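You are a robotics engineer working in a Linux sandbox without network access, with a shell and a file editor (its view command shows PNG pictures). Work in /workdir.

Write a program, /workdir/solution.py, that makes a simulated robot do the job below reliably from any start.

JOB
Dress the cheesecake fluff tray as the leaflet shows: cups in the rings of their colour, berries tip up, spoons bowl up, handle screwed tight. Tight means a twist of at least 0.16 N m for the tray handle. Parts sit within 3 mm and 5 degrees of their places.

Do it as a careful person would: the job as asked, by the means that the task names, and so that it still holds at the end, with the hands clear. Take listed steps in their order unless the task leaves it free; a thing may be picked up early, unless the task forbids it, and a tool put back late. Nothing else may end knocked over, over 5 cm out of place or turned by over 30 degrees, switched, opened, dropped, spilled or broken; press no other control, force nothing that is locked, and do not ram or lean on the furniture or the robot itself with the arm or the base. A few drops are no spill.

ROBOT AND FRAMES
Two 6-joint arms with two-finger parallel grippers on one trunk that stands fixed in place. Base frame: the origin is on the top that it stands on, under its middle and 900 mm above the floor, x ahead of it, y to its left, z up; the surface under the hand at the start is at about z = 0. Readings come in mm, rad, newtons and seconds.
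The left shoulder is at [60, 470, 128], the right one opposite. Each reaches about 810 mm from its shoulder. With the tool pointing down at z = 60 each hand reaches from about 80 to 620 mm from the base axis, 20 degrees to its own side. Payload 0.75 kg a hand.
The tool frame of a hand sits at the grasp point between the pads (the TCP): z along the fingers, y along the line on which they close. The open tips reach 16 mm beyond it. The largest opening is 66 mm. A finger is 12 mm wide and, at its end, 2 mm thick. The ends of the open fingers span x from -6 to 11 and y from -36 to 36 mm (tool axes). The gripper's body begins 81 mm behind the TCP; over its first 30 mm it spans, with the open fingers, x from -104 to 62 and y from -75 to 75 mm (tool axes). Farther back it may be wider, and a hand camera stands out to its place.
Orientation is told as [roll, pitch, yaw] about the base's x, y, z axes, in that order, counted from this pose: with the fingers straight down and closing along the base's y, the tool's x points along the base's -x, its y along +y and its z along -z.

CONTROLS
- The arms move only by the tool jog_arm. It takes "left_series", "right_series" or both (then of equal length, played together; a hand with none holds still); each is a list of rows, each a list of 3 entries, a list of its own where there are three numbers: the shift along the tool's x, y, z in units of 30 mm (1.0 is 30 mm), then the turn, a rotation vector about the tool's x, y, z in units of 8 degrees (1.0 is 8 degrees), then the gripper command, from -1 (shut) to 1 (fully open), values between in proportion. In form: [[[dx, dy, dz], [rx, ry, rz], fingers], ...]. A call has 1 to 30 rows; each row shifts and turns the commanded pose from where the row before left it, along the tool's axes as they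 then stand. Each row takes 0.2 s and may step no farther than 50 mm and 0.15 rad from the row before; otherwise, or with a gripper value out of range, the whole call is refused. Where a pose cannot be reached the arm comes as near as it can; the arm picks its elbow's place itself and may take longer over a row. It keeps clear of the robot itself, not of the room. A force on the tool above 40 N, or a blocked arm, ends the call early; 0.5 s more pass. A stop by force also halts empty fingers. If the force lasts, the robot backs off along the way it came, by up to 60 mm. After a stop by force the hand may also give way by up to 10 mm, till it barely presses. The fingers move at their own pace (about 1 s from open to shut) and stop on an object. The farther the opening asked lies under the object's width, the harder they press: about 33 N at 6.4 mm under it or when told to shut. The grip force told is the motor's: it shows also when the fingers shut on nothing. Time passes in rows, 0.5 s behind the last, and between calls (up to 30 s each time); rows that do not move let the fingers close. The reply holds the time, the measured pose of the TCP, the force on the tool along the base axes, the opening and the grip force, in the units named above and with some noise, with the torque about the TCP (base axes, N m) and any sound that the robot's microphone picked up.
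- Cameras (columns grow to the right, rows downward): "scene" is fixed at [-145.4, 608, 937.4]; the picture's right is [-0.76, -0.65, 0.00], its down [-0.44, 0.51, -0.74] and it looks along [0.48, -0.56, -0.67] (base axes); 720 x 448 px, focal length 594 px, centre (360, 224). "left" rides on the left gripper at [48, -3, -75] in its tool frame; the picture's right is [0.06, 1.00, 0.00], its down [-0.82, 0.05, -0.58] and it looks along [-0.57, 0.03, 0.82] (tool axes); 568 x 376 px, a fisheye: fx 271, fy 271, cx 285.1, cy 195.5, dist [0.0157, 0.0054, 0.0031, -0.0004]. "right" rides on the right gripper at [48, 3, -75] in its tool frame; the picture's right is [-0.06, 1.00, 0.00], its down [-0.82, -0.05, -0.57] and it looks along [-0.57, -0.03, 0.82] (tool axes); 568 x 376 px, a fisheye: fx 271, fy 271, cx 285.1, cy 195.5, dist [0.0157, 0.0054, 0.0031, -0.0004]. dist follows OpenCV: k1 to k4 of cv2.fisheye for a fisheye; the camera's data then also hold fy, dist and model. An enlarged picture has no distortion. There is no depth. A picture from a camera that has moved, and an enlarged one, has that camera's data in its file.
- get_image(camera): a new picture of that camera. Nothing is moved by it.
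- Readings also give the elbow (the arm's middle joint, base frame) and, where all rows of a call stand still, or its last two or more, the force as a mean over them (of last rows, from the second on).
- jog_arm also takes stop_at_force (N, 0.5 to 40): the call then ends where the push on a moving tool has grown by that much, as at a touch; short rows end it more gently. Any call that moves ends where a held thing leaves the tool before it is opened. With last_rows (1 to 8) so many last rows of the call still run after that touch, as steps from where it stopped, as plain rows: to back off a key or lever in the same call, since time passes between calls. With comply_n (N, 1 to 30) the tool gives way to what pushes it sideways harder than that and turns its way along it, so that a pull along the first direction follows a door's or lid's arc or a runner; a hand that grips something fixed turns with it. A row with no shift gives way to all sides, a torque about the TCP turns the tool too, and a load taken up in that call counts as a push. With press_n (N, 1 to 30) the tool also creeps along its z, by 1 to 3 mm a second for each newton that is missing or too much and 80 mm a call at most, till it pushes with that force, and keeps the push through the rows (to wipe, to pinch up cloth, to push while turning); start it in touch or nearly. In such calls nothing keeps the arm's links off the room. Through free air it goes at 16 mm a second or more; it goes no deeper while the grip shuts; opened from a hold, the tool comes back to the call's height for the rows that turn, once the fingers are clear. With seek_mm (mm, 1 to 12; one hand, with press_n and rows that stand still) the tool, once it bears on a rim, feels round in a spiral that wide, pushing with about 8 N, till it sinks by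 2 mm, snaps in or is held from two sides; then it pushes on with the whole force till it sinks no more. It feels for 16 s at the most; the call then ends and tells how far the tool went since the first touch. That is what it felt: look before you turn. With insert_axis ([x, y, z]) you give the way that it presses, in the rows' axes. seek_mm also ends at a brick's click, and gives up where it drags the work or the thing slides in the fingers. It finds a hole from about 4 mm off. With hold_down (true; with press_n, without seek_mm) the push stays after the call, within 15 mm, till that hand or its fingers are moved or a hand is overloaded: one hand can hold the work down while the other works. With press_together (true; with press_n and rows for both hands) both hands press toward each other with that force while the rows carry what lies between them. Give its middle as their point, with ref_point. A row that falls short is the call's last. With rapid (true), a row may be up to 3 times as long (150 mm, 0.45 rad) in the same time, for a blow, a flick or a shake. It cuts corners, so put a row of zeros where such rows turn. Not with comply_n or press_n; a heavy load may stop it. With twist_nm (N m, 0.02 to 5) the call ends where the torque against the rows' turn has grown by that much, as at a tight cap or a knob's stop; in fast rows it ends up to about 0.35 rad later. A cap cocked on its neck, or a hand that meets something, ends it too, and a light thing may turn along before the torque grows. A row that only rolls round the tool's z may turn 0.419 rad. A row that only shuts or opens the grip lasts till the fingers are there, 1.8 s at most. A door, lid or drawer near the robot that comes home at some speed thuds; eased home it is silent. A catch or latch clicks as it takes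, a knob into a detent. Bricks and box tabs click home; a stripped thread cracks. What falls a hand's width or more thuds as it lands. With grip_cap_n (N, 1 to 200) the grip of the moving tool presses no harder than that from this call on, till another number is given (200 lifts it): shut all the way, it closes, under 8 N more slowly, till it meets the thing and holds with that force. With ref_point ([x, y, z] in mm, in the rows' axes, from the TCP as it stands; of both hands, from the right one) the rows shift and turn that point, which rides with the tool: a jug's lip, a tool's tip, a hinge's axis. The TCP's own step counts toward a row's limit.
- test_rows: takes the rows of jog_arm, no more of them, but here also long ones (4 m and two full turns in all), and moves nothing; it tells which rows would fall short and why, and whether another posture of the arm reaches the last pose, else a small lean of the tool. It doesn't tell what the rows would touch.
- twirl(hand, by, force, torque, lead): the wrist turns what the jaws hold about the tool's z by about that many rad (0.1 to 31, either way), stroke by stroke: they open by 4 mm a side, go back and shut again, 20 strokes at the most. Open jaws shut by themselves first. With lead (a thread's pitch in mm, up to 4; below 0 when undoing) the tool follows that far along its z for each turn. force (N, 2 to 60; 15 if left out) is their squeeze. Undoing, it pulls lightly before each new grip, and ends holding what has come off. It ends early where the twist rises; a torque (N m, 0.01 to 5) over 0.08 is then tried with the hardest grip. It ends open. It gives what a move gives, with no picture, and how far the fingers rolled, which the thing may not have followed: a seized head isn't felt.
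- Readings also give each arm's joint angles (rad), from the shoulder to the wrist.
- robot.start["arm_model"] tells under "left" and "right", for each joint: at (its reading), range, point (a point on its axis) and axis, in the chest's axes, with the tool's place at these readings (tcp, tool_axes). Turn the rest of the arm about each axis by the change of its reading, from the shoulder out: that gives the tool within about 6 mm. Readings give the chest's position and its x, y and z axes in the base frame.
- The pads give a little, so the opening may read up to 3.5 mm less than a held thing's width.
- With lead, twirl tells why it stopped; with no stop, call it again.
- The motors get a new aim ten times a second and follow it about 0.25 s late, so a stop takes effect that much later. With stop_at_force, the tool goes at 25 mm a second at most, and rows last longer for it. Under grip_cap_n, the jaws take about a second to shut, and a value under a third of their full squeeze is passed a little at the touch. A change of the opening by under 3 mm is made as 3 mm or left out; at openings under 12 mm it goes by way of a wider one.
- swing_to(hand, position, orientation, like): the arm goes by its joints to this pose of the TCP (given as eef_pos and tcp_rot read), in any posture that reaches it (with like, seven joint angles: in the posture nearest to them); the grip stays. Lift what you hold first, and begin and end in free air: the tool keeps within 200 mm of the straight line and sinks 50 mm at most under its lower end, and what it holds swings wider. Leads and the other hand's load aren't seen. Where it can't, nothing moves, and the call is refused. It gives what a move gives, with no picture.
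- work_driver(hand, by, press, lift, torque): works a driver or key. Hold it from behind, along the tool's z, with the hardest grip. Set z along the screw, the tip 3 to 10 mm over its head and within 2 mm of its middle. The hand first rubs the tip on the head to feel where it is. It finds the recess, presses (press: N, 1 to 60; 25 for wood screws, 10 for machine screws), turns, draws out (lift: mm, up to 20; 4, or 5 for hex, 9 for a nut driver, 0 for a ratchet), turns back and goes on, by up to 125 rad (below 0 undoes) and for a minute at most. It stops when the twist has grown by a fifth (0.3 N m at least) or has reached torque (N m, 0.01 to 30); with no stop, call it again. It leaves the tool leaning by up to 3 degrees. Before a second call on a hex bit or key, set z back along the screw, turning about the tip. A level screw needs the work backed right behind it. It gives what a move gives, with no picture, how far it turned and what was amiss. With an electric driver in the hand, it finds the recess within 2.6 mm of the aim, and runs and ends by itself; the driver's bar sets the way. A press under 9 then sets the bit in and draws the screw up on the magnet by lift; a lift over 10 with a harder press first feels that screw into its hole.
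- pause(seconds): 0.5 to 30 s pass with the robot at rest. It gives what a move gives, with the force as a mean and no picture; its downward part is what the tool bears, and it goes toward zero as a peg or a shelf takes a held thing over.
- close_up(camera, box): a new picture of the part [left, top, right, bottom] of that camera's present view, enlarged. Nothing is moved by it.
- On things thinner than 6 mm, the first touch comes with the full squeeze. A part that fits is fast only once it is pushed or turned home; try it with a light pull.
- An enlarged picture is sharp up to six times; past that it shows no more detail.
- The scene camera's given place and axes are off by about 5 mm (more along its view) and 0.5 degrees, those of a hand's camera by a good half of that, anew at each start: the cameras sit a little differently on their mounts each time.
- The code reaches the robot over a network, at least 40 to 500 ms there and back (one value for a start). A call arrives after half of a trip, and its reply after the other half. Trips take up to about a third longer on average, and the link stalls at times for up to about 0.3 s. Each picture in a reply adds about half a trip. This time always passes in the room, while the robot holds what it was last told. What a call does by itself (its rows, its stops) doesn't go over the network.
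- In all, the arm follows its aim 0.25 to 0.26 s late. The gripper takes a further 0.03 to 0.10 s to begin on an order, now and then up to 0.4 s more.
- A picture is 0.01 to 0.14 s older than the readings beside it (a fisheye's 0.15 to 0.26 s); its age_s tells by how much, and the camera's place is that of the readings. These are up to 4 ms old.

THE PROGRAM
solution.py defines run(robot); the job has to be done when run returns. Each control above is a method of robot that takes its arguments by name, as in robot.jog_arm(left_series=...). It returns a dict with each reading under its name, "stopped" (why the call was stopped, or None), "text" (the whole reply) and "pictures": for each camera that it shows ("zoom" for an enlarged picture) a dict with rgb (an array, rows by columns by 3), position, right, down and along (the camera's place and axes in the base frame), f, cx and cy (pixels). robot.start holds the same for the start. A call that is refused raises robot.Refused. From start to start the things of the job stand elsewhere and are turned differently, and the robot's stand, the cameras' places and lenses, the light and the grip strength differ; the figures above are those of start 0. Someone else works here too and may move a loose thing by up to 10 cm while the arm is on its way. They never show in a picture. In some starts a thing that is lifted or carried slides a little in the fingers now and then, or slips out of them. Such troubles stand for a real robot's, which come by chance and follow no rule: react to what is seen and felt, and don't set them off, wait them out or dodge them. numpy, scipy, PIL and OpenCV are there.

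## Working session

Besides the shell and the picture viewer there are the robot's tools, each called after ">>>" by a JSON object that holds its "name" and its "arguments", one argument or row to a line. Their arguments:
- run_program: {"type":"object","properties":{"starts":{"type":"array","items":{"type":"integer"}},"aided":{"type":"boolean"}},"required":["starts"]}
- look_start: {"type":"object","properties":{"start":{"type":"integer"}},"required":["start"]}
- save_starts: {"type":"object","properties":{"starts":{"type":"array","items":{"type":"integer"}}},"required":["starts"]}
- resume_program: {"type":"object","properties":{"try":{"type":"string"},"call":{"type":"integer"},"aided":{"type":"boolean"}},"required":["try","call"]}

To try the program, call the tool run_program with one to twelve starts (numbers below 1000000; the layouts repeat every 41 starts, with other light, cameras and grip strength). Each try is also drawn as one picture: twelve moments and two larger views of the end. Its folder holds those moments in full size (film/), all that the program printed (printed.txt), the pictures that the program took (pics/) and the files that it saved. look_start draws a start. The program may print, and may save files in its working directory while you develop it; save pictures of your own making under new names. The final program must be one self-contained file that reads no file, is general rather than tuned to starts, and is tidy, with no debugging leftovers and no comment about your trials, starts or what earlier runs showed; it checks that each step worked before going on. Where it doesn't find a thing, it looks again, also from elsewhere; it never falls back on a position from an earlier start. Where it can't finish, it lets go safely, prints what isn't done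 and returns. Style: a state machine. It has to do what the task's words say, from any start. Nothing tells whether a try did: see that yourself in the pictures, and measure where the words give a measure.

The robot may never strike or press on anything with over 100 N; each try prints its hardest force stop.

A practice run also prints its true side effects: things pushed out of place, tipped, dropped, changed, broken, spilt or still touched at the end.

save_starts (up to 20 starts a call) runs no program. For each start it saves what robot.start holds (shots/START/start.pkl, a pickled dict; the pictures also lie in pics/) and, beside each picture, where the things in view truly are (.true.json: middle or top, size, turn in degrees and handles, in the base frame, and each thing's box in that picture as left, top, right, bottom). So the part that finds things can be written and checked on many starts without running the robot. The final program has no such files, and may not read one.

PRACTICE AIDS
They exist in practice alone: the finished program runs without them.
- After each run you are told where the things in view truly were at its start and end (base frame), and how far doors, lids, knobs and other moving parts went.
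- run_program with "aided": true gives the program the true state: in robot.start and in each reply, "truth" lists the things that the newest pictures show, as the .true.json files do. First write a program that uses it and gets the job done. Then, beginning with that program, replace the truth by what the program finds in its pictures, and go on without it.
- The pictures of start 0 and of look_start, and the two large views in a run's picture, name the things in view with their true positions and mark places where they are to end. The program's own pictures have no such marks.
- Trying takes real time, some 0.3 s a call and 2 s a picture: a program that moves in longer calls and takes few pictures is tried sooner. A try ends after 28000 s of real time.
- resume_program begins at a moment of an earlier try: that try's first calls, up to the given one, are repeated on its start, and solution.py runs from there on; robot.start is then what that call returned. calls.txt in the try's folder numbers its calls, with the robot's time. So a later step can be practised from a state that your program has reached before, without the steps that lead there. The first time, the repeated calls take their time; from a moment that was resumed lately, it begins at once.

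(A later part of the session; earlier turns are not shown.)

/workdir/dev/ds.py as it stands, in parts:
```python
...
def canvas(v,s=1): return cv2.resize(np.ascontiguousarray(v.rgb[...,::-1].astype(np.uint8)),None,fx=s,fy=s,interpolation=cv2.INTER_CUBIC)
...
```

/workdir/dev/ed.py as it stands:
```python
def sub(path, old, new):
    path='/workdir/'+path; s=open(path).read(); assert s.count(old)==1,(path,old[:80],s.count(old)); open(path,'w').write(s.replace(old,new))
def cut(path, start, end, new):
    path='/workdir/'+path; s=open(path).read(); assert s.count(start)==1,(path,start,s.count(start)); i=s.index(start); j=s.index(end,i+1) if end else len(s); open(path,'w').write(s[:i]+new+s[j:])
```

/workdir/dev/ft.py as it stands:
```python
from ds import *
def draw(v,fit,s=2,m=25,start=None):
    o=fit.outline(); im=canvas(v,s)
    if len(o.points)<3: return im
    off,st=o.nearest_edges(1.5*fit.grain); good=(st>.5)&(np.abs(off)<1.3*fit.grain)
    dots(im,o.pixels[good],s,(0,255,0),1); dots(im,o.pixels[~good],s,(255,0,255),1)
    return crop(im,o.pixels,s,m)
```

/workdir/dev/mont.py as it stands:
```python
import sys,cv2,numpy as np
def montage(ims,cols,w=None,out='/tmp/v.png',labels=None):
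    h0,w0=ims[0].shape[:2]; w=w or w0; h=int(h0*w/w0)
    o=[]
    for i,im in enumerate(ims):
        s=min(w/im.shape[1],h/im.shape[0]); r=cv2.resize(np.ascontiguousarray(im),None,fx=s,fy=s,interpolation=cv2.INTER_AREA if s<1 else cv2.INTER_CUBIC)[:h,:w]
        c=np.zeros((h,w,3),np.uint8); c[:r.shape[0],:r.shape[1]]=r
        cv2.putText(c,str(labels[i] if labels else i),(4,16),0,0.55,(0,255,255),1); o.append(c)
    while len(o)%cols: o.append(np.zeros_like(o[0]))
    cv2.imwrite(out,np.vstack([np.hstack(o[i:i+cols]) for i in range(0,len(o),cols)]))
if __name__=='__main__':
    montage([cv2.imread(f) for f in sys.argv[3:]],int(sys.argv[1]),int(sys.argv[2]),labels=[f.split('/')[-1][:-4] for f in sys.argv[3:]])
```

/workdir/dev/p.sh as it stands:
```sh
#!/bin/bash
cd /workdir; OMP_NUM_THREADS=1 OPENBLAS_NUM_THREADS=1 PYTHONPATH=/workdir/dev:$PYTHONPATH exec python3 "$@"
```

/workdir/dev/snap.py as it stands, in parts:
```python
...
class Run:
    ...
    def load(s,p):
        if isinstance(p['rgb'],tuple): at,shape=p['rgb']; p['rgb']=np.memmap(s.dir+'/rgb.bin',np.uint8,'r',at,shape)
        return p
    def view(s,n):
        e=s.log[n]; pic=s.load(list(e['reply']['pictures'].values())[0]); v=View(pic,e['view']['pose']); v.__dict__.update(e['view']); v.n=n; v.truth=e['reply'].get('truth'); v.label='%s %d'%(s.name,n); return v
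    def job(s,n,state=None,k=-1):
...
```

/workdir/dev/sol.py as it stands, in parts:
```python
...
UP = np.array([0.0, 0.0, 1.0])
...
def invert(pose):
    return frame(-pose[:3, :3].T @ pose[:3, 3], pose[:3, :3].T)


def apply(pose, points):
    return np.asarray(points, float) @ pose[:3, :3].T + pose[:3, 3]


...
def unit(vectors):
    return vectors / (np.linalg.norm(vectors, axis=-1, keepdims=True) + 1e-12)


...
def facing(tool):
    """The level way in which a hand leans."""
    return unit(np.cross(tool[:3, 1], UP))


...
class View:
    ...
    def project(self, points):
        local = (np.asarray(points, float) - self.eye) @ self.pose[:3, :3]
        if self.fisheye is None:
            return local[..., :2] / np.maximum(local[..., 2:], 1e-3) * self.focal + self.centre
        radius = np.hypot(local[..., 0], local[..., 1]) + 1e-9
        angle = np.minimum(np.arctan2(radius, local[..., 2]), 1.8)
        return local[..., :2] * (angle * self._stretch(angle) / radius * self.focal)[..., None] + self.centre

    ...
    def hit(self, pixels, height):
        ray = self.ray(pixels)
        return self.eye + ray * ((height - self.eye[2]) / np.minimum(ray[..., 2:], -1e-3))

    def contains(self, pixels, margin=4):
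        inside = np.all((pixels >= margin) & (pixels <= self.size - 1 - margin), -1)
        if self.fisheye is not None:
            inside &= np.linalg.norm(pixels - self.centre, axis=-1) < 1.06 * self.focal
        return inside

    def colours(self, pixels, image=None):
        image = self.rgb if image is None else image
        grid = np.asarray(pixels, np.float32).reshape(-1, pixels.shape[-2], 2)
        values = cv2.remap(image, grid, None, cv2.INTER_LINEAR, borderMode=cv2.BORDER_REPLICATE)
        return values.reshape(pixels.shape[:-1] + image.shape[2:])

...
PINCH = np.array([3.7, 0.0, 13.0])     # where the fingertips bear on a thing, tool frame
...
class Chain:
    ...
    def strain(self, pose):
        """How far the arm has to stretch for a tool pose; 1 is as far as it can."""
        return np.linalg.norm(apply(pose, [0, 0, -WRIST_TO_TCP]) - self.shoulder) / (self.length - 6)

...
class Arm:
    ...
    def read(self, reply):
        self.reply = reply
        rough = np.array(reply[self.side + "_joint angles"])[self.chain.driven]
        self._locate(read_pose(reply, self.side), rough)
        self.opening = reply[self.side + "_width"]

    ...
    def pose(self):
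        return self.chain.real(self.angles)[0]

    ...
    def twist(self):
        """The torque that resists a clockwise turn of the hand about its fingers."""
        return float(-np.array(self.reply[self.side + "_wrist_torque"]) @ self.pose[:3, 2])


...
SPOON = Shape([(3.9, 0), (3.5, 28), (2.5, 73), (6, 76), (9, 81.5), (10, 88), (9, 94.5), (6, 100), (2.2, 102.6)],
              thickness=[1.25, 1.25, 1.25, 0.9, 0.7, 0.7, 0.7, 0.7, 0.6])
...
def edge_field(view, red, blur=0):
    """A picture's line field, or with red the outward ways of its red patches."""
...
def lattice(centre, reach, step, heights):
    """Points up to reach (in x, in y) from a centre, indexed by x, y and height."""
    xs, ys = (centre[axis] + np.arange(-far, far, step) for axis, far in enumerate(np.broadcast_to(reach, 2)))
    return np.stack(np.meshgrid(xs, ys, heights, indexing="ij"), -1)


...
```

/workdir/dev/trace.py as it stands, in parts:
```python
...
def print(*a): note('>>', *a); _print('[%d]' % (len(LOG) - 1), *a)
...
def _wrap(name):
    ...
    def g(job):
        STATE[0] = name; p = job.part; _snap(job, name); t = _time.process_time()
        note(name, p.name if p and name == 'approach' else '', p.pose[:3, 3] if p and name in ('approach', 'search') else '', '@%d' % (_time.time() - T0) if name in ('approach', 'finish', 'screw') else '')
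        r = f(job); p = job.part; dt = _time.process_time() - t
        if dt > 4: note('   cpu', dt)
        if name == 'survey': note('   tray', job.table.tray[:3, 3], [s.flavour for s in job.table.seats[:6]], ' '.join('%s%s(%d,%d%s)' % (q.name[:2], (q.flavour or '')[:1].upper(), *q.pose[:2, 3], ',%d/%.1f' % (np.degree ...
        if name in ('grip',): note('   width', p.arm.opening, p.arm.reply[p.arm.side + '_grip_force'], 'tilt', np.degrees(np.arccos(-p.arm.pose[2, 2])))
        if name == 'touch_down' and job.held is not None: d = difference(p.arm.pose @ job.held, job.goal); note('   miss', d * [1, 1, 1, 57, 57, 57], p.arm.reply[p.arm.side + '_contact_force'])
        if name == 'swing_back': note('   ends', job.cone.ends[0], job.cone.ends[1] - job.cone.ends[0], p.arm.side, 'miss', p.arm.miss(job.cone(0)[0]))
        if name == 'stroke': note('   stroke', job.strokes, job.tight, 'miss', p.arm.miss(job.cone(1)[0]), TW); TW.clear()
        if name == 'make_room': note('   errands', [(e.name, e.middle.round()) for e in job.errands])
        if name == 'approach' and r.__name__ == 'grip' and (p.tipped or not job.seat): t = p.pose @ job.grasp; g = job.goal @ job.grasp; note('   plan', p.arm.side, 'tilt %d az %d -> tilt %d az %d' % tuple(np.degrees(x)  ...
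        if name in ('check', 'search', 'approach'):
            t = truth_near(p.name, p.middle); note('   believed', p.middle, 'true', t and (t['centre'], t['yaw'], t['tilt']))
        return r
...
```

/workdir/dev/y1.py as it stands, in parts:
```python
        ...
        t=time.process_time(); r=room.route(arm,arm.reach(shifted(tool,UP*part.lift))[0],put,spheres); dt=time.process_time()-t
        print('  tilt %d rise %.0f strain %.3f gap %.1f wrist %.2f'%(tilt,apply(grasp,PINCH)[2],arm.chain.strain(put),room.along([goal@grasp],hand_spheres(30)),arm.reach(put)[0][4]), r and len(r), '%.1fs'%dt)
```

View /tmp/v.png

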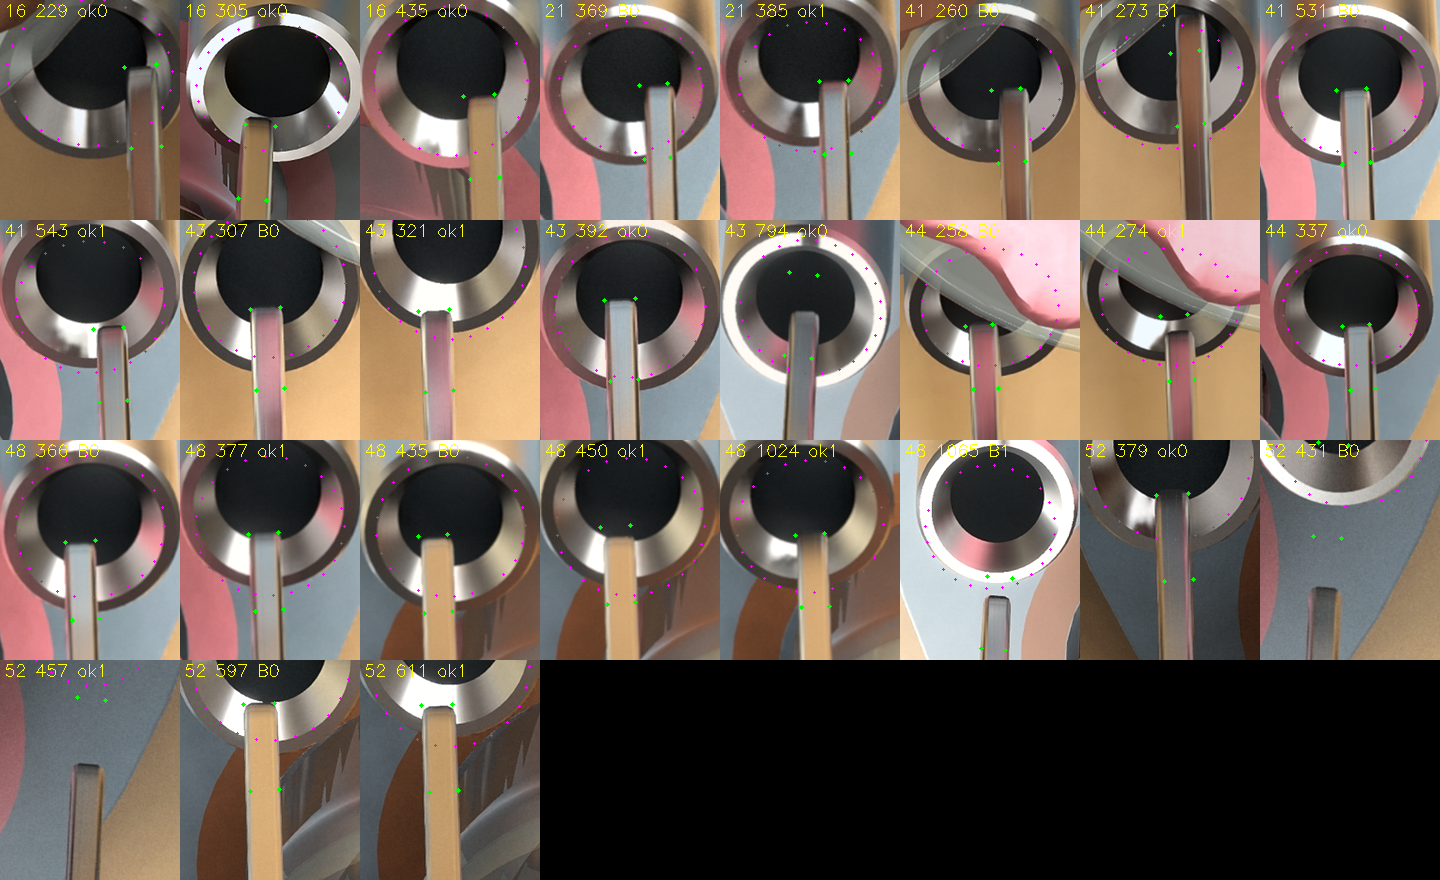

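```bash
cd /workdir; cat > dev/tip2.py <<'EOF'
import sys,glob; from snap import *
rows=[]
for d in sorted(glob.glob('/workdir/runs/02[67]_start*')):
    r=Run(d.split('/')[-1]); names=[(n,x) for n,x,_ in r.snaps]
    for i,(n,x) in enumerate(names):
        if x!='lower': continue
        j=r.job(n,'lower')
        if not isinstance(j.part,Spoon): continue
        blocked=names[i+1][1]=='recover'; arm=j.part.arm; out=[]
        f=facing(arm.pose); s=np.cross(UP,f)
        for k in range(n+1,names[i+1][0]+1):
            arm.read(r.log[k]['reply']); m=(arm.pose@j.held)[:3,3]-j.goal[:3,3]
            out.append([m@f,m@s,m[2]])
        out=np.array(out); first=np.argmax(out[:,2]<30.5); 
        aside=2*(0,1,-1,2,-2)[j.seat.blocked%5]
        rows.append((blocked,j.seat.blocked,out[first-1],out[first],j.seat.bias@f,np.degrees(np.arccos(-arm.pose[2,2])),j.goal[:2,3]-j.table.tray[:2,3],d[-11:],n,np.degrees((arm.pose@j.held)[:3,2]@f),arm.side))
for b in (True,False):
    R=[x for x in rows if x[0]==b and x[1]==0]
    print(b,len(R),'before',np.mean([x[2] for x in R],0),np.std([x[2] for x in R],0),'after',np.mean([x[3] for x in R],0),np.std([x[3] for x in R],0))
for x in rows:
    if x[0] or x[1]: print(x[7],x[8],'B' if x[0] else 'ok',x[1],x[2],x[3],'bias %.1f tilt %d'%(x[4],x[5]),x[6].round(),'lean %.1f'%x[9],x[10][0])
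import collections
c=collections.Counter((tuple((x[6]/26).round().astype(int)),x[0]) for x in rows if x[1]==0); print(sorted(c.items()))
c=collections.Counter((int(np.sign(x[9])),x[0]) for x in rows if x[1]==0); print(sorted(c.items()))
EOF
bash dev/p.sh dev/tip2.py
```

```text
True 15 before [ 0.  -0.  32.9] [0.3 0.3 0.8] after [ 1.4 -0.4 23.2] [0.9 0.8 2. ]
False 107 before [ 0.  -0.1 29.4] [0.4 0.4 9.3] after [ 0.5 -0.1 21.1] [0.9 0.9 3.3]
026_start16 228 B 0 [-0.   0.4 32.3] [ 0.2 -0.7 23.3] bias 0.0 tilt 50 [51. 88.] lean 2.3 r
026_start16 242 ok 1 [-0.6  0.  33.3] [-1.4 -1.2 17.4] bias 0.0 tilt 50 [51. 91.] lean 2.4 r
026_start16 283 ok 1 [ 0.5  1.2 35.3] [ 0.2 -0.4 19.5] bias 0.0 tilt 50 [51. 90.] lean -2.2 l
026_start16 318 ok 1 [-0.3  0.2 32.5] [ 0.4  0.6 19.2] bias 0.0 tilt 50 [51. 90.] lean -2.3 l
026_start22 296 B 0 [-0.3  0.  31.2] [ 2.8 -0.7 23.7] bias 0.0 tilt 46 [104.  -1.] lean 1.9 r
026_start22 309 ok 1 [-0.2 -0.7 33.9] [ 0.2 -0.6 18.7] bias 0.0 tilt 45 [104.   3.] lean 2.0 r
026_start22 408 B 0 [ 0.1  0.2 33.2] [ 1.6 -1.4 25.2] bias 0.0 tilt 46 [-52. -92.] lean 1.1 r
026_start22 422 ok 1 [-0.5  0.1 33.1] [ 0.7 -0.2 19.8] bias 0.0 tilt 45 [-52. -90.] lean 1.9 r
026_start24 289 B 0 [-0.6  0.  34.1] [ 1.5  0.4 27.1] bias 0.0 tilt 45 [104.  -1.] lean 2.0 r
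026_start24 302 B 1 [ 1.4  0.5 23.5] [-0.4 -0.4 29.6] bias 0.0 tilt 45 [104.   1.] lean 2.3 r
026_start24 316 B 2 [ 0.1  0.3 31.2] [ 1.1  0.2 24.7] bias 0.0 tilt 45 [104.  -3.] lean 2.4 r
026_start24 328 ok 3 [-0.1 -0.3 33.9] [ 0.2  0.  20. ] bias 0.0 tilt 45 [103.   5.] lean 1.7 r
026_start25 311 B 0 [ 0.2  0.6 33.2] [ 1.7  0.1 23.9] bias 0.0 tilt 45 [103.  -1.] lean 2.2 r
026_start25 326 ok 1 [-0.4 -0.5 33.4] [ 1.  -0.4 19.3] bias 0.0 tilt 45 [104.   0.] lean 2.8 r
026_start25 390 B 0 [-0.2  0.3 34.1] [ 1.  -0.6 25. ] bias 0.0 tilt 45 [ 52. -91.] lean 2.0 r
026_start25 404 ok 1 [ 0.3  0.3 32.8] [ 0.3 -0.5 21.2] bias 0.0 tilt 45 [ 52. -89.] lean 2.0 r
027_start21 369 B 0 [ 0.5  0.  32.2] [ 1.7 -1.3 23.2] bias 0.0 tilt 46 [-104.   -2.] lean 1.8 r
027_start21 385 ok 1 [ 0.6  0.3 33.4] [-0.2 -0.4 20.1] bias 0.0 tilt 45 [-104.   -0.] lean 2.8 r
027_start41 260 B 0 [-0.1 -0.5 32.2] [ 0.2 -1.6 19.1] bias 0.0 tilt 46 [52. 90.] lean 1.6 r
027_start41 273 B 1 [-0.5 -1.4 31.8] [-0.9  0.1 29.3] bias 0.0 tilt 45 [52. 92.] lean 1.9 r
027_start41 288 B 2 [-0.1 -0.5 32.8] [ 3.6 -0.7 25.1] bias 0.0 tilt 45 [53. 88.] lean 1.8 r
027_start41 305 B 3 [ 0.4  0.3 35. ] [ 0.8 -1.4 19.8] bias 0.0 tilt 45 [53. 92.] lean 1.9 r
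027_start41 323 B 4 [ 0.  -0.1 31.9] [ 0.6 -1.3 19.3] bias 0.0 tilt 46 [52. 85.] lean 1.6 r
027_start41 341 B 5 [-1.3  0.2 31.7] [-0.2  1.4 16.3] bias 0.0 tilt 45 [54. 91.] lean 2.2 r
027_start41 361 ok 6 [ 0.1  0.4 31.6] [ 0.3 -0.8 17.3] bias 0.0 tilt 45 [54. 92.] lean 2.8 r
027_start41 417 B 6 [-0.7 -0.  32.8] [-0.1 -1.2 19.5] bias 0.0 tilt 45 [53. 92.] lean 2.4 r
027_start41 433 ok 7 [ 0.8 -0.  33.7] [ 2.3 -0.2 21.8] bias 0.0 tilt 46 [53. 88.] lean 1.5 r
027_start41 531 B 0 [ 0.1 -0.2 31.8] [ 1.4 -0.2 22.7] bias 0.0 tilt 46 [-104.   -1.] lean 1.7 r
027_start41 543 ok 1 [-0.  -0.1 33.5] [-0.4 -0.4 18.6] bias 0.0 tilt 46 [-105.    1.] lean 1.9 r
027_start43 307 B 0 [ 0.1 -0.  33.8] [ 2.3  0.9 23.9] bias 0.0 tilt 45 [-53.  88.] lean 1.9 r
027_start43 321 ok 1 [-1.   0.3  4.2] [-3.1  1.8 27.2] bias 0.0 tilt 44 [-53.  92.] lean 2.8 r
027_start44 258 B 0 [ 0.1 -0.2 32.2] [ 0.9 -0.7 23.5] bias 0.0 tilt 46 [-52.  89.] lean 2.0 r
027_start44 274 ok 1 [ 0.4 -0.4 32.8] [ 0.1  0.2 19.3] bias 0.0 tilt 46 [-52.  91.] lean 1.8 r
027_start48 366 B 0 [ 0.2  0.1 33.5] [ 2.3 -0.3 22.7] bias 0.0 tilt 46 [-104.   -2.] lean 1.6 r
027_start48 377 ok 1 [-0.1  0.7  6. ] [ 0.1  0.2 19.4] bias 0.0 tilt 45 [-104.   -0.] lean 2.3 r
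027_start48 435 B 0 [ 0.2 -0.5 33. ] [ 2.9 -0.5 23.3] bias 0.0 tilt 46 [-51. -92.] lean 1.4 r
027_start48 450 ok 1 [ 0.4 -0.5 32.4] [ 0.6  0.4 18. ] bias 0.0 tilt 46 [-51. -89.] lean 2.0 r
027_start48 1024 ok 1 [-1.   0.1  4.3] [-0.2  0.9 18.6] bias -0.0 tilt 44 [-52. -90.] lean 2.8 r
027_start48 1065 B 1 [ 0.7  0.4 32.4] [ 6.7  0.9 28.7] bias 0.0 tilt 41 [-104.   -2.] lean -4.0 l
027_start48 1085 ok 2 [ 0.7  0.1 33.8] [ 3.1  0.8 22.3] bias 0.0 tilt 41 [-104.    3.] lean -3.3 l
027_start52 431 B 0 [ 0.1 -0.2 32.9] [ 0.8  1.  18.8] bias 0.0 tilt 47 [106.  -3.] lean -4.0 l
027_start52 457 ok 1 [ 0.3  0.7 34.5] [-0.7 -0.2 18.6] bias 0.0 tilt 45 [106.  -4.] lean -1.9 l
027_start52 597 B 0 [-0.  -0.7 33.3] [-0.1  0.1 22.8] bias 0.0 tilt 45 [-52. -91.] lean 2.3 r
027_start52 611 ok 1 [ 0.1  0.4 32.3] [-0.3  0.4 19.6] bias 0.0 tilt 45 [-52. -89.] lean 2.1 r
[(((np.int64(-4), np.int64(0)), False), 21), (((np.int64(-4), np.int64(0)), True), 3), (((np.int64(-2), np.int64(-4)), False), 4), (((np.int64(-2), np.int64(-4)), True), 3), (((np.int64(-2), np.int64(-3)), False), 10), (((np.int64(-2), np.int64(3)), False), 15), (((np.int64(-2), np.int64(3)), True), 2), (((np.int64(-2), np.int64(4)), False), 2), (((np.int64(2), np.int64(-4)), False), 9), (((np.int64(2), np.int64(-4)), True), 1), (((np.int64(2), np.int64(-3)), False), 9), (((np.int64(2), np.int64(3)), False), 13), (((np.int64(2), np.int64(3)), True), 2), (((np.int64(2), np.int64(4)), False), 4), (((np.int64(4), np.int64(0)), False), 20), (((np.int64(4), np.int64(0)), True), 4)]
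[((-1, False), 9), ((-1, True), 1), ((1, False), 98), ((1, True), 14)]
```

```bash
cd /workdir; cat > dev/tip3.py <<'EOF'
import sys,glob; from snap import *
r=Run(sys.argv[1]); names=[(n,x) for n,x,_ in r.snaps]
for n0 in map(int,sys.argv[2:]):
    i=names.index((n0,'lower')); j=r.job(n0,'lower'); arm=j.part.arm
    f=facing(arm.pose); s=np.cross(UP,f); print('--',n0,'held',invert(j.held)[:3,3],'strain %.3f'%arm.chain.strain(j.goal@invert(j.held)))
    end=names[i+1][0] if names[i+1][1]=='recover' else names[i+2][0]
    for k in range(n0,end+1):
        if r.log[k]['name']!='jog_arm': continue
        rep=r.log[k]['reply']; arm.read(rep); p=arm.pose@j.held; m=p[:3,3]-j.goal[:3,3]; F=np.array(rep[arm.side+'_contact_force'])
        print(k,np.array([m@f,m@s,m[2]]),'lean',np.degrees([p[:3,2]@f,p[:3,2]@s]),'F',np.array([F@f,F@s,F[2]]),'T',np.array(rep[arm.side+'_wrist_torque'])*10,'tray',[t['centre'] for t in rep.get('truth') or [] if 'round' in t['name']])
EOF
bash dev/p.sh dev/tip3.py 027_start41 260 305 323 417 433; bash dev/p.sh dev/tip3.py 027_start48 366 377; grep -c . runs/027_start41/calls.txt; python3 - <<'EOF'
import pickle,sys
sys.path.insert(0,'/workdir/dev')
from snap import *
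r=Run('027_start41'); last=None
for n,e in enumerate(r.log):
    for t in e['reply'].get('truth') or []:
        if 'round' in t['name'] and (t['centre'],t['yaw'])!=last: last=(t['centre'],t['yaw']); print(n,last)
EOF
```

```text
-- 260 held [-0.5 -6.6 72.7] strain 0.890
261 [-0.6 -0.  31.6] lean [ 2.5 -0.3] F [-9.5  6.1 -3.1] T [ 1.2 -0.6 -0.8] tray [[325.0, -10.0, 87.0]]
262 [-0.1 -0.5 32.2] lean [ 2.5 -0.1] F [-9.7  6.4 -2.7] T [ 1.5 -0.4 -0.9] tray [[325.0, -10.0, 87.0]]
263 [ 0.2 -1.6 19.1] lean [ 2.7 -0.1] F [-0.2 -3.5  3.8] T [-1.7  0.7  1. ] tray [[325.0, -10.0, 87.0]]
264 [ 3.5 -2.2 13.4] lean [ 1.6 -0.1] F [ 3.  -4.8 11.8] T [-1.8  2.1  1.4] tray [[325.0, -10.0, 87.0]]
-- 305 held [-0.4 -6.8 81.9] strain 0.899
306 [ 0.4  0.4 31. ] lean [2.9 0.3] F [-10.4   8.8  -3.9] T [ 1.1 -0.7 -0.8] tray [[325.0, -10.0, 87.0]]
307 [-0.4 -0.4 35.2] lean [3.  0.4] F [ 2.5 -2.3 -0.9] T [-0.9  1.6  1.4] tray [[325.0, -10.0, 87.0]]
308 [-0.8 -1.2 30.7] lean [3.1 0.4] F [12.1 -9.2  2. ] T [-1.8  0.4  1. ] tray [[325.0, -10.0, 87.0]]
309 [ 0.4  0.3 35. ] lean [3.  0.4] F [ 1.4 -1.3 -1.8] T [-0.3 -0.2  0.2] tray [[325.0, -10.0, 87.0]]
310 [ 0.8 -1.4 19.8] lean [2.9 0.5] F [ 3.7 -2.9  8.7] T [-2.9  1.3  1. ] tray [[325.0, -10.0, 87.0]]
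311 [ 2.6 -1.4 10.9] lean [1.9 1. ] F [ 8.2 -5.2  3.7] T [0.8 0.4 0.9] tray [[325.0, -10.0, 87.0]]
-- 323 held [-0.5 -7.  88.7] strain 0.894
324 [ 0.1 -0.5 31.1] lean [2.9 0.3] F [-9.9  8.3 -3.4] T [ 0.7 -1.3 -0.5] tray [[325.0, -10.0, 87.0]]
325 [-0.7  0.2 33.1] lean [3.1 0.1] F [ 3.5 -4.1 -2.8] T [-1.4  0.3  0.7] tray [[325.0, -10.0, 87.0]]
326 [ 0.6 -1.2 34.9] lean [2.8 0.3] F [-9.1  7.2 -3.5] T [ 0.8 -1.2 -1. ] tray [[325.0, -10.0, 87.0]]
327 [ 0.  -0.1 31.9] lean [2.8 0.3] F [11.3 -9.1  1.1] T [-1.8  0.6  0.7] tray [[325.0, -10.0, 87.0]]
328 [ 0.6 -1.3 19.3] lean [2.9 0.4] F [ 2.  -1.2  4.1] T [-1.9  1.2  1.1] tray [[325.0, -10.0, 87.0]]
329 [ 4.7 -1.3 13.7] lean [1.6 0.4] F [ 6.3 -5.6 10.9] T [-1.1  1.   0.9] tray [[325.0, -10.0, 87.0]]
-- 417 held [-0.2 -7.7 73.2] strain 0.894
418 [-1.7  0.5 32.6] lean [2.4 0.9] F [-8.7  5.6 -2.3] T [ 0.5 -0.1 -0.5] tray [[325.0, -10.0, 87.0]]
419 [-0.7  1.1 31.4] lean [2.5 0.6] F [-9.8  8.5 -3.7] T [ 0.8 -1.5 -1. ] tray [[325.0, -10.0, 87.0]]
420 [-1.2 -0.4 32.5] lean [2.5 0.5] F [-10.5   7.7  -3.3] T [ 1.2 -0.5 -1.3] tray [[325.0, -10.0, 87.0]]
421 [-1.3 -0.8 32.6] lean [2.6 0.5] F [-6.8  4.  -2. ] T [0.5 0.3 0.1] tray [[325.0, -10.0, 87.0]]
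422 [-0.7 -0.  32.8] lean [2.6 0.5] F [-6.7  3.8 -0.9] T [-0.6  0.4  0.5] tray [[325.0, -10.0, 87.0]]
423 [-0.1 -1.2 19.5] lean [2.7 0.7] F [-0.1 -1.5  3.1] T [-1.6  0.3  0.7] tray [[325.0, -10.0, 87.0]]
424 [ 1.2 -1.7  8.8] lean [2.4 0.7] F [-0.3 -3.1  8.4] T [-3.3  0.9  1.2] tray [[325.0, -10.0, 87.0]]
-- 433 held [-0.3 -7.7 75.7] strain 0.890
434 [-1.5 -2.2 32.7] lean [2.6 0.2] F [-10.4   7.1  -3.2] T [ 1.2 -0.7 -0.7] tray [[325.0, -10.0, 87.0]]
435 [-0.1 -3.1 36.4] lean [2.4 0.4] F [-1.6  1.2 -2.9] T [0.1 0.7 0.1] tray [[325.0, -10.0, 87.0]]
436 [ 0.9 -0.5 33.1] lean [2.5 0.4] F [10.  -8.1  1.2] T [-1.   0.5  0.4] tray [[325.0, -10.0, 87.0]]
437 [ 0.8 -0.3 33.5] lean [2.5 0.5] F [10.1 -8.7  0.9] T [-1.  -0.3 -0.1] tray [[325.0, -10.0, 87.0]]
438 [ 0.8 -0.  33.7] lean [2.4 0.5] F [10.6 -7.3  2. ] T [-1.   0.   0.4] tray [[325.0, -10.0, 87.0]]
439 [ 2.3 -0.2 21.8] lean [1.7 0.5] F [ 4.3 -2.3  3.6] T [1.2 1.2 1.6] tray [[325.0, -10.0, 87.0]]
440 [ 2.  -0.   8.4] lean [1.5 0.8] F [ 4.4 -1.7  3.5] T [0.8 0.1 1.5] tray [[325.0, -10.0, 87.0]]
441 [ 2. -0.  8.] lean [1.5 0.8] F [ 2.9 -2.6  3.3] T [0.8 0.5 0.8] tray [[325.0, -10.0, 87.0]]
442 [ 1.8 -0.2  6.5] lean [1.6 0.7] F [ 5.  -2.2  4.7] T [0.3 0.2 1.2] tray [[325.0, -10.0, 87.0]]
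443 [ 1.5 -0.2  6.4] lean [1.6 0.8] F [ 8.9 -5.6 -2.3] T [ 2.4 -1.2 -0.7] tray [[325.0, -10.0, 87.0]]
444 [ 1.4 -0.2  6.5] lean [1.6 0.8] F [ 7.1 -3.5 -0.8] T [ 3.1 -0.8 -1. ] tray [[325.0, -10.0, 87.0]]
445 [ 1.2 -1.3 -0.2] lean [1.5 0.8] F [ 1.9 -2.2  5.1] T [-2.1  0.8  1.3] tray [[325.0, -10.0, 87.0]]
446 [ 1.3 -1.4 -0.2] lean [1.5 0.8] F [-3.9  2.6  2.6] T [ 0.5  0.6 -0.2] tray [[325.0, -10.0, 87.0]]
-- 366 held [ 0.8 -6.7 75.1] strain 0.726
367 [ 0.2  0.1 33.5] lean [ 2.1 -0.3] F [ 7.8 -4.2  0.1] T [ 1.2  0.  -0.6] tray [[325.0, 40.0, 87.0]]
368 [ 2.3 -0.3 22.7] lean [ 1.6 -0.3] F [3.7 0.  4.4] T [-0.2  0.8  1.3] tray [[325.0, 40.0, 87.0]]
-- 377 held [ 0.9 -6.5 74. ] strain 0.729
378 [ 0.1  0.2 19.4] lean [2.2 0.4] F [ 1.5 -0.4  3.8] T [-1.9  0.6  1.4] tray [[325.0, 40.0, 87.0]]
379 [-0.1  0.7  6. ] lean [2.3 0.4] F [0.8 0.6 3.5] T [-2.1  0.7  1.4] tray [[325.0, 40.0, 87.0]]
380 [-0.3  0.5  4.6] lean [2.4 0.4] F [-1.5  1.4  2.3] T [-0.9  0.9  0.7] tray [[325.0, 40.0, 87.0]]
381 [-0.3  0.6  5.1] lean [2.5 0.3] F [-7.6  3.6 -3. ] T [ 1.1 -0.6 -1.3] tray [[325.0, 40.0, 87.0]]
382 [-0.4  0.7  0.4] lean [2.4 0.1] F [-0.8 -1.1  7. ] T [-3.8  0.6  1.4] tray [[325.0, 40.0, 87.0]]
383 [-0.2  0.8  0.4] lean [2.3 0. ] F [ 1.4 -2.1  7.1] T [-1.5  1.3  0.9] tray [[325.0, 40.0, 87.0]]
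1139
0 ([325.0, -10.0, 87.0], -90.0)
143 ([325.0, -11.0, 87.0], -90.0)
167 ([325.0, -10.0, 87.0], -90.0)
978 ([325.0, -9.0, 87.0], -90.0)
995 ([325.0, -10.0, 87.0], -90.0)
1040 ([324.0, -10.0, 87.0], -90.0)
1049 ([324.0, -11.0, 87.0], -90.0)
1059 ([323.0, -11.0, 87.0], -90.0)
1085 ([322.0, -12.0, 87.0], -90.0)
1094 ([321.0, -13.0, 87.0], -91.0)
```

```bash
cd /workdir; cat > dev/tipds.py <<'EOF'
import sys,glob,pickle; from snap import *
rows=[]
for d in sorted(glob.glob('/workdir/runs/02[4-7]_start*')):
    if not os.path.exists(d+'/rgb.bin'): continue
    try: r=Run(d.split('/')[-1])
    except Exception as e: print(d,e); continue
    names=[(n,x) for n,x,_ in r.snaps]
    for i,(n,x) in enumerate(names):
        if x!='lower': continue
        j=r.job(n,'lower')
        if not isinstance(j.part,Spoon): continue
        blocked=names[i+1][1]=='recover'; arm=j.part.arm; out=[]
        f=facing(arm.pose); s=np.cross(UP,f); aside=2*(0,1,-1,2,-2)[j.seat.blocked%5]
        sleeve=j.goal[:3,3]-aside*f-j.seat.bias
        for k in range(n+1,names[i+1][0]+1):
            arm.read(r.log[k]['reply']); m=(arm.pose@j.held)[:3,3]-sleeve
            out.append([m@f,m@s,m[2]])
        v=r.view(n); v.rgb=v.rgb.astype(np.uint8); v.fields={}
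        rows.append(dict(run=d.split('/')[-1],n=n,view=v,held=j.held,sleeve=sleeve,path=np.array(out),blocked=blocked,nb=j.seat.blocked,side=arm.side,grasp=j.grasp,first=j.part.attempts))
pickle.dump(rows,open('/tmp/tipds.pkl','wb')); print(len(rows))
EOF
bash dev/p.sh dev/tipds.py; sed -n 262,320p src/45_shapes.py; tail -45 dev/trace.py | grep -n 'def run' ; sed -n '/^def run/,$p' dev/trace.py
```

```text
151
    def _refine(self):
        """Least squares on the nearest edges, allowing the outline to be a little wider or more oval than modelled."""
        stiffness = np.diag(np.r_[np.zeros(6), np.full(3, self.play ** -2)])
        stiffness[:6, :6] = self.stiffness
        for reach in np.array([2.5, 2.0, 1.5, 1.5]) * self.grain:
            outline = self.outline()
            if len(outline.points) < 12:
                self.score = 0.0
                return
            offsets, strength = outline.nearest_edges(reach)
            weights = strength * np.minimum(outline.lengths / 12, 1)
            x, y = outline.normals.T
            effect = np.c_[outline.across, np.ones(len(x)), x ** 2 - y ** 2, 2 * x * y]
            change, drift = np.zeros(9), np.r_[difference(self.pose, self.expected), np.zeros(3)]
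            for _ in range(5):
                misfit = offsets - effect @ change
                weighted = effect.T * weights / (0.6 * self.grain ** 2 + misfit ** 2)
                normal = weighted @ effect + stiffness
                change = np.linalg.solve(normal, weighted @ offsets - stiffness @ drift)
            self.pose = nudge(self.pose, change[:6])
            self.information = np.linalg.inv(np.linalg.inv(normal)[:6, :6]) - self.stiffness
            borne_out = strength * np.exp(-0.5 * (misfit / (1.2 * self.grain)) ** 2)
            self.score, self.shown = float(borne_out @ outline.lengths / outline.lengths.sum()), outline.shown


def observe(views, parts, pose, doubt, others=(), camera=(1.3, 0.006)):
    """Weighs what several pictures show of the parts. Gives their pose, the mean score and the sum of shares shown.

    camera tells how far each picture's pose may be off, in mm and rad.
    """
    camera_doubt = covariance(*camera)
    parts = [(shape, invert(pose) @ place) for shape, place in parts]
    borne_out = shown = 0.0
    for view in views:
        fit = Fit(view, [(shape, pose @ place) for shape, place in parts], pose, doubt + camera_doubt, others)
        borne_out, shown = borne_out + fit.score * fit.shown, shown + fit.shown
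        if fit.score > 0.3 and fit.shown > 0.3:
            pose = nudge(pose, doubt @ np.linalg.solve(doubt + camera_doubt, difference(fit.pose, pose)))
            doubt = np.linalg.inv(np.linalg.inv(doubt) + loosen(fit.information, *camera))
    return pose, borne_out / max(shown, 0.6), shown


def likeliest(views, shape, poses, others, slack):
    """Of these poses of a shape, each good to slack mm, the one that the pictures bear out best."""
    def merit(pose):
        borne_out, shown = 0.0, 0.3
        for view in views:
            outline = Outline(view, [(shape, pose)], pose[:3, 3], others)
            if outline.shown > 0.2:
                borne_out += outline.shown * outline.merit(outline.pixels[None], slack)[0]
                shown += outline.shown
        return borne_out / shown

    return max(poses, key=merit)


37:def run(robot):
def run(robot):
    tap = Tap(robot); job = Job(tap)
    global RNG; RNG = np.random.default_rng(int(np.asarray(robot.start['pictures']['scene']['rgb'], int).sum()))
    try: prologue(job, tap); job.run(); epilogue(job, tap)
    except BaseException: print(_tb.format_exc()[-1500:])
    _pickle.dump((LOG, FITS, SNAPS), open('log.pkl', 'wb'))
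    W = {}
    for e in LOG: W.setdefault(e['name'], []).append(e['t1'] - e['t0'])
    print('wall %d cpu %d' % (_time.time() - T0, _time.process_time()), {k: (len(v), round(sum(v))) for k, v in W.items()})
```

```bash
cd /workdir; cat > dev/tipfn.py <<'EOF'
from snap import *
def blade_end(view, pose):
    """How far, in plan, an enlarged picture shows a held spoon's lower end from its pose; None if it does not."""
    side = np.sign(apply(invert(pose), view.eye)[1])
    corners = apply(pose, SPOON.mesh[0][SPOON.mesh[0, :, 1] * side > 0])
    ends, scale = view.project(corners), view.scale(corners[0])
    along = unit(view.project(corners + 20 * pose[:3, 2]).mean(0) - ends.mean(0))
    steps = np.linspace(-3, 3, 24)
    sides = ends[:, None] + scale * steps[:, None] * along
    end = np.linspace(*ends, 12)[2:-2]
    shifts = lattice([0, 0], [2.4, 7], 0.1, [0.0]).reshape(-1, 3)[:, :2]
    moves = scale * shifts @ [along[::-1] * [1, -1], along]
    probe = np.array([along[0] ** 2 - along[1] ** 2, 2 * along[0] * along[1]])
    def crossing(pixels):
        pixels = pixels + moves[:, None]
        return np.clip(view.colours(pixels, edge_field(view, False, 1)) @ probe, -1, 1) * view.contains(pixels, 1)
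    merit = (sum(np.minimum(crossing(line), 0) @ -np.sign(steps) for line in sides) / 24 + 0.6 * crossing(end).mean(1)
             - 0.01 * np.sum((shifts / [0.8, 2.0]) ** 2, 1))
    best = merit.argmax()
    return view.hit(ends.mean(0) + moves[best], corners[0, 2]) - corners.mean(0), merit[best], ends + moves[best]
EOF
cat > dev/tip4.py <<'EOF'
from tipfn import *
D=pickle.load(open('/tmp/tipds.pkl','rb')); ims=[];L=[];R=[]
for d in D:
    v=d['view']; v.rgb=v.rgb.astype(np.float32); pose=v.hand@d['held']; t=time.time(); off,m,ends=blade_end(v,pose)
    f=facing(v.hand); s=np.cross(UP,f); d['off']=np.array([off@f,off@s]); d['m']=m
    im=canvas(v,1.0)
    for p in v.project(apply(pose,SPOON.mesh[0])): cv2.circle(im,tuple(int(q) for q in p),2,(0,255,0),-1)
    for p in ends: cv2.circle(im,tuple(int(q) for q in p),2,(0,0,255),-1)
    x0,y0=(np.clip(ends.mean(0)-[60,80],0,v.size-[120,160])).astype(int)
    R.append((m,im[y0:y0+160,x0:x0+120].copy(),'%.2f %.1f %.1f'%(m,*d['off']))); v.fields={}; v.rgb=None
print(time.time()-t); R.sort(key=lambda x:x[0]); print(np.percentile([r[0] for r in R],[0,5,10,50,90]))
pick=R[:48]+R[48::5][:24]
montage([r[1] for r in pick],12,w=120,labels=[r[2] for r in pick])
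pickle.dump(D,open('/tmp/tipres.pkl','wb'))
EOF
grep -n -A6 'def lattice' src/*.py; bash dev/p.sh dev/tip4.py
```

```text
src/47_scan.py:3:def lattice(centre, reach, step, heights):
src/47_scan.py-4-    """Points up to reach (in x, in y) from a centre, indexed by x, y and height."""
src/47_scan.py-5-    xs, ys = (centre[axis] + np.arange(-far, far, step) for axis, far in enumerate(np.broadcast_to(reach, 2)))
src/47_scan.py-6-    return np.stack(np.meshgrid(xs, ys, heights, indexing="ij"), -1)
src/47_scan.py-7-
src/47_scan.py-8-
src/47_scan.py-9-def peaks(merit, width, count):
0.07018303871154785
[-0.   0.8  0.9  1.1  1.4]
```

View /tmp/v.png

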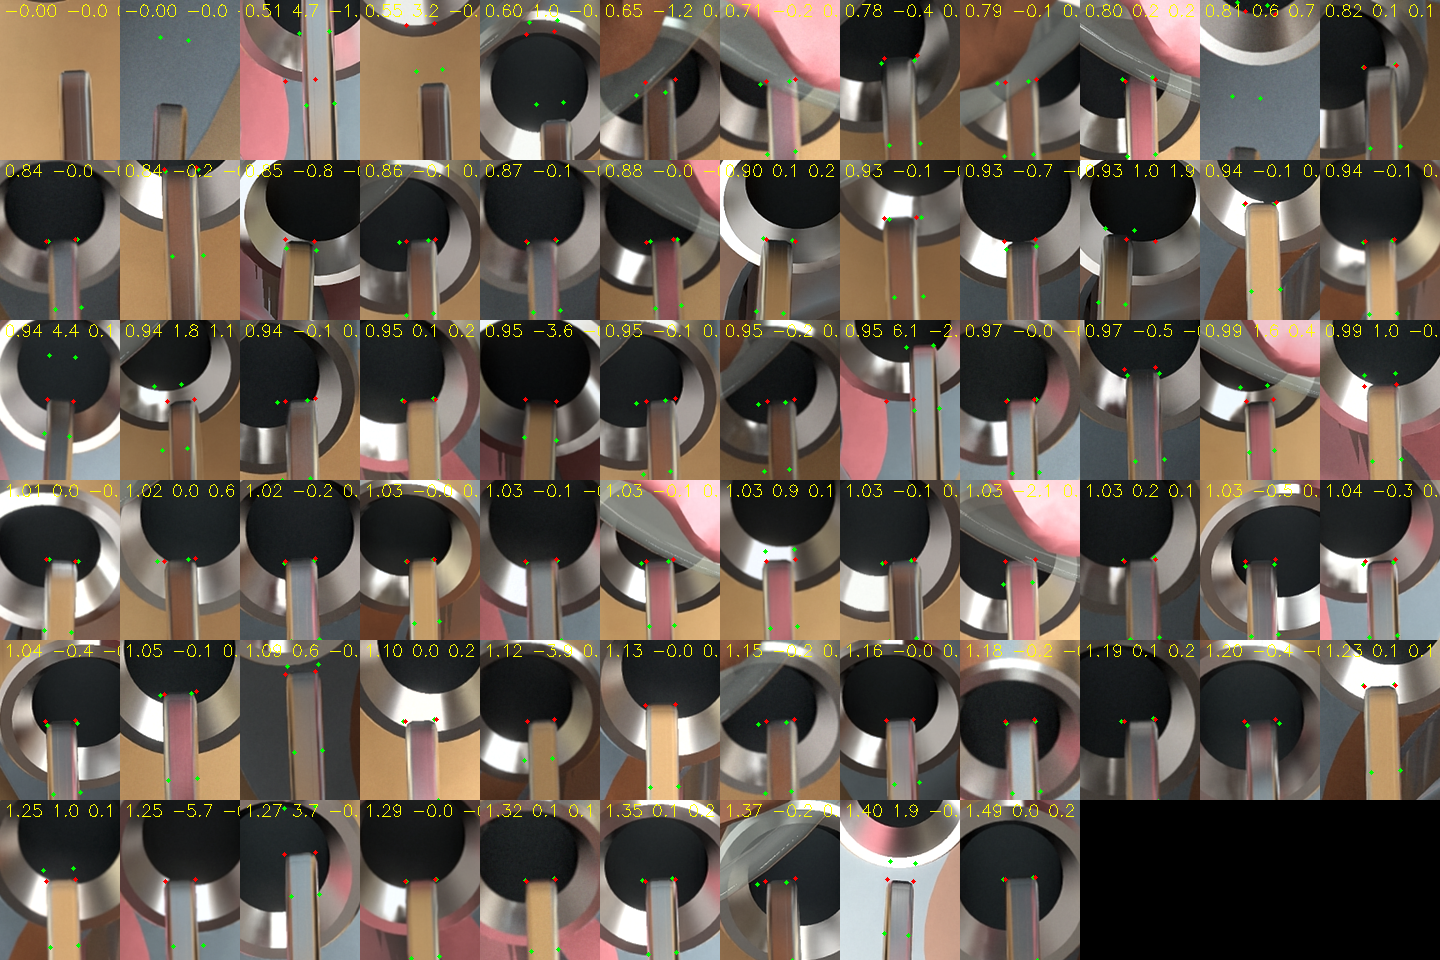

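```bash
cd /workdir; python3 - <<'EOF'
import sys; sys.path.insert(0,'dev')
from ed import *
sub('dev/tipfn.py','''(sum(np.minimum(crossing(line), 0) @ -np.sign(steps) for line in sides) / 24 + 0.6''','''(np.min([np.minimum(crossing(line), 0) @ -np.sign(steps) for line in sides], 0) / 12 + 0.6''')
EOF
bash dev/p.sh dev/tip4.py; cat > dev/tip5.py <<'EOF'
from tipfn import *
D=pickle.load(open('/tmp/tipres.pkl','rb'))
for d in D:
    h=d['held']; g=d['grasp']; now=invert(h); slide=apply(now,PINCH)[2]-apply(g,PINCH)[2]; d['slide']=slide
    k=np.argmax(d['path'][:,2]<30.5); d['a']=d['path'][k]; d['b']=d['path'][max(k-1,0)]
    if np.abs(d['off']/[1,.7]).max()>1 or abs(slide)>4 or d['m']<0.7: print(d['run'][4:],d['n'],d['side'][0],'B' if d['blocked'] else 'ok',d['nb'],d['first'],'m %.2f'%d['m'],d['off'],'slide %.1f'%slide,d['b'],d['a'])
G=[d for d in D if d['m']>0.7 and np.abs(d['off']).max()<1 and d['nb']==0 and d['side']=='right']
S=np.array([[d['slide'],*d['off'],*d['a'],d['blocked']] for d in G]); print(len(G),S.mean(0),S.std(0)); np.set_printoptions(precision=2); print(np.corrcoef(S.T)[[0,1,2]])
for lo,hi in ((-9,-1),(-1,0),(0,1),(1,2),(2,9)):
    m=(S[:,0]>=lo)&(S[:,0]<hi); print(lo,hi,m.sum(),S[m].mean(0))
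EOF
bash dev/p.sh dev/tip5.py
```

```text
0.08293008804321289
[-0.   0.6  0.8  1.   1.3]
start16 228 r B 0 1 m 1.05 [0.1 0.8] slide -0.5 [-0.   0.4 32.3] [ 0.2 -0.7 23.3]
start16 242 r ok 1 2 m 0.59 [ 1.4 -0.2] slide -0.3 [ 1.4  0.  33.3] [ 0.6 -1.2 17.4]
start16 404 r ok 0 1 m 1.24 [-1.9  0.1] slide -1.8 [-0.1 -0.4 32.9] [ 0.7 -0.8 20.6]
start20 309 r ok 0 1 m 0.98 [-0.2  0.8] slide 2.3 [ 0.4 -0.2 33.5] [-0.  -0.2 17.7]
start20 384 l ok 0 2 m 1.01 [-3.  -0.1] slide -4.2 [ 0.  -1.  33.4] [-0.5  0.2 19.2]
start22 265 r ok 0 1 m 0.58 [0.2 0.2] slide -1.4 [-0.4 -0.  32.7] [ 1.6 -0.9 22.4]
start23 226 r ok 0 1 m 1.32 [-0.2  0.7] slide -0.6 [-1.9  1.5 28.7] [-1.9  1.5 28.7]
start23 313 r ok 0 1 m 0.19 [-6.1  0.5] slide -9.1 [ 0.2 -0.1 33.3] [ 0.9  0.9 20.9]
start23 376 r ok 0 1 m 1.00 [-5.3  0.4] slide -5.4 [-0.4  0.2 31.9] [ 0.8  0.5 20.1]
start24 258 r ok 0 1 m 1.34 [3.2 0.1] slide 1.2 [-0.5 -0.3 32.9] [ 0.9  0.5 19.5]
start24 328 r ok 3 4 m 0.96 [0.5 0.2] slide 4.4 [ 3.9 -0.3 33.9] [ 4.2  0.  20. ]
start24 362 r ok 0 1 m 1.15 [ 3.7 -0.2] slide 4.9 [ 0.4 -0.1 33.4] [ 1.5  0.  21.2]
start24 391 r ok 0 2 m 1.15 [-0.4 -0.2] slide -4.1 [-0.5  0.7 32.5] [-0.3  0.3 18.4]
start24 417 r ok 0 1 m 1.31 [ 4.8 -0.2] slide 3.0 [ 0.  -0.1 30.1] [ 0.  -0.1 30.1]
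start25 241 r ok 0 1 m 0.93 [-0.2  0.8] slide -1.5 [ 0.5 -0.8 33.2] [-0.4 -0.9 19.6]
start25 326 r ok 1 2 m 1.04 [1.3 0.1] slide 1.7 [ 1.6 -0.5 33.4] [ 3.  -0.4 19.3]
start25 443 r ok 0 1 m 1.10 [-3.9  0.5] slide -3.6 [ 0.2 -0.2 34. ] [ 2.4 -1.5 21.9]
start25 735 l ok 0 2 m 0.87 [-3.6 -0.1] slide -5.3 [ 0.1 -0.9 33.1] [-0.3 -0.6 18.8]
start26 305 r ok 0 1 m 0.51 [-1.   0.6] slide -3.8 [ 0.3  0.2 32.3] [ 0.3  0.1 19. ]
start26 335 r ok 0 1 m 0.58 [0.1 0.6] slide -1.8 [-0.5  0.4 32.5] [ 1.  -1.1 21.4]
start27 464 r ok 0 1 m 1.51 [ 2.8 -0.1] slide 1.8 [ 0.3 -0.2 33.9] [ 2.1  1.1 20.6]
start27 564 r ok 0 1 m 1.28 [ 1.1 -0. ] slide 2.5 [ 0.6  0.6 32.9] [ 1.8  0.5 20.1]
start13 378 r ok 0 1 m 1.13 [-5.7 -0.4] slide -6.4 [-0.1 -0.5 33.8] [-0.4  1.2 19.9]
start16 229 r ok 0 1 m 0.65 [0.1 0.1] slide -0.7 [-1.2  1.4 29.9] [-1.2  1.4 29.9]
start41 260 r B 0 1 m 0.61 [ 2.7 -1.9] slide -1.8 [-0.1 -0.5 32.2] [ 0.2 -1.6 19.1]
start41 273 r B 1 2 m 0.98 [-3.4  0.6] slide -0.9 [ 1.5 -1.4 31.8] [ 1.1  0.1 29.3]
start41 305 r B 3 4 m 0.92 [-0.1  0.7] slide 7.4 [ 4.4  0.3 35. ] [ 4.8 -1.4 19.8]
start41 323 r B 4 5 m 0.59 [ 1.  -0.4] slide 14.2 [-4.  -0.1 31.9] [-3.4 -1.3 19.3]
start41 341 r B 5 6 m 0.54 [ 3.2 -0.5] slide 17.6 [-1.3  0.2 31.7] [-0.2  1.4 16.3]
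start41 361 r ok 6 7 m -0.00 [-0.  0.] slide 27.3 [ 2.1  0.4 31.6] [ 2.3 -0.8 17.3]
start41 417 r B 6 1 m 0.78 [-0.1  1. ] slide -1.3 [ 1.3 -0.  32.8] [ 1.9 -1.2 19.5]
start41 467 r ok 0 1 m 1.00 [-2.1  0.4] slide -3.0 [-0.7 -0.3 32.6] [ 0.9 -0.3 20.7]
start43 274 r ok 0 1 m 1.08 [-0.1  0.8] slide -0.6 [ 0.6  0.3 33.4] [ 0.8  1.1 30.1]
start43 758 l ok 0 2 m 0.91 [4.3 0.3] slide 3.1 [ 0.7  0.7 34.1] [-0.9  1.5 19.1]
start43 794 l ok 0 2 m 1.31 [3.5 0.3] slide 0.9 [ 0.3  0.6 34. ] [ 0.2 -0.4 19. ]
start44 230 r ok 0 1 m 0.87 [1.8 1.2] slide 2.3 [-0.5 -1.9 19.1] [-0.5 -1.9 19.1]
start44 274 r ok 1 2 m 0.97 [1.6 0.4] slide 2.1 [ 2.4 -0.4 32.8] [ 2.1  0.2 19.3]
start44 424 r ok 0 1 m 1.17 [1.6 0.1] slide 3.9 [ 0.1 -0.3 32.9] [ 1.7 -0.1 21.9]
start48 227 r ok 0 1 m 0.68 [0.1 0.6] slide -3.7 [-0.2  0.6 30.7] [-0.3  0.6 30.4]
start48 450 r ok 1 2 m 1.19 [1.  0.1] slide 1.1 [ 2.4 -0.5 32.4] [ 2.6  0.4 18. ]
start48 1024 r ok 1 3 m 0.80 [-0.1  0.1] slide -4.3 [ 1.8  1.4 18.6] [ 1.8  1.4 18.6]
start48 1065 l B 1 3 m 1.38 [ 1.9 -0.1] slide 0.8 [ 2.7 -0.1 32.4] [ 8.7  0.4 28.7]
start52 431 l B 0 2 m 0.75 [0.6 0.7] slide 10.6 [ 0.1  0.3 32.9] [ 0.8  1.5 18.8]
start52 457 l ok 1 3 m -0.00 [-0. -0.] slide 15.6 [ 2.3  1.2 34.5] [ 1.3  0.3 18.6]
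93 [-0.1 -0.   0.1  0.7 -0.1 21.5  0.1] [1.4 0.3 0.3 1.  0.8 3.2 0.3]
[[ 1.    0.31 -0.    0.23 -0.04  0.04  0.07]
 [ 0.31  1.    0.01  0.32 -0.16 -0.05  0.11]
 [-0.    0.01  1.   -0.01 -0.23  0.13  0.15]]
-9 -1 26 [-1.76 -0.19  0.12  0.43 -0.08 20.25  0.08]
-1 0 27 [-0.57 -0.03  0.17  0.73 -0.06 22.71  0.15]
0 1 18 [ 0.48  0.04  0.23  0.84 -0.24 22.25  0.28]
1 2 15 [ 1.49  0.15  0.01  0.87 -0.09 20.87  0.07]
2 9 7 [ 2.6  -0.04  0.18  0.93  0.09 20.48  0.14]
```

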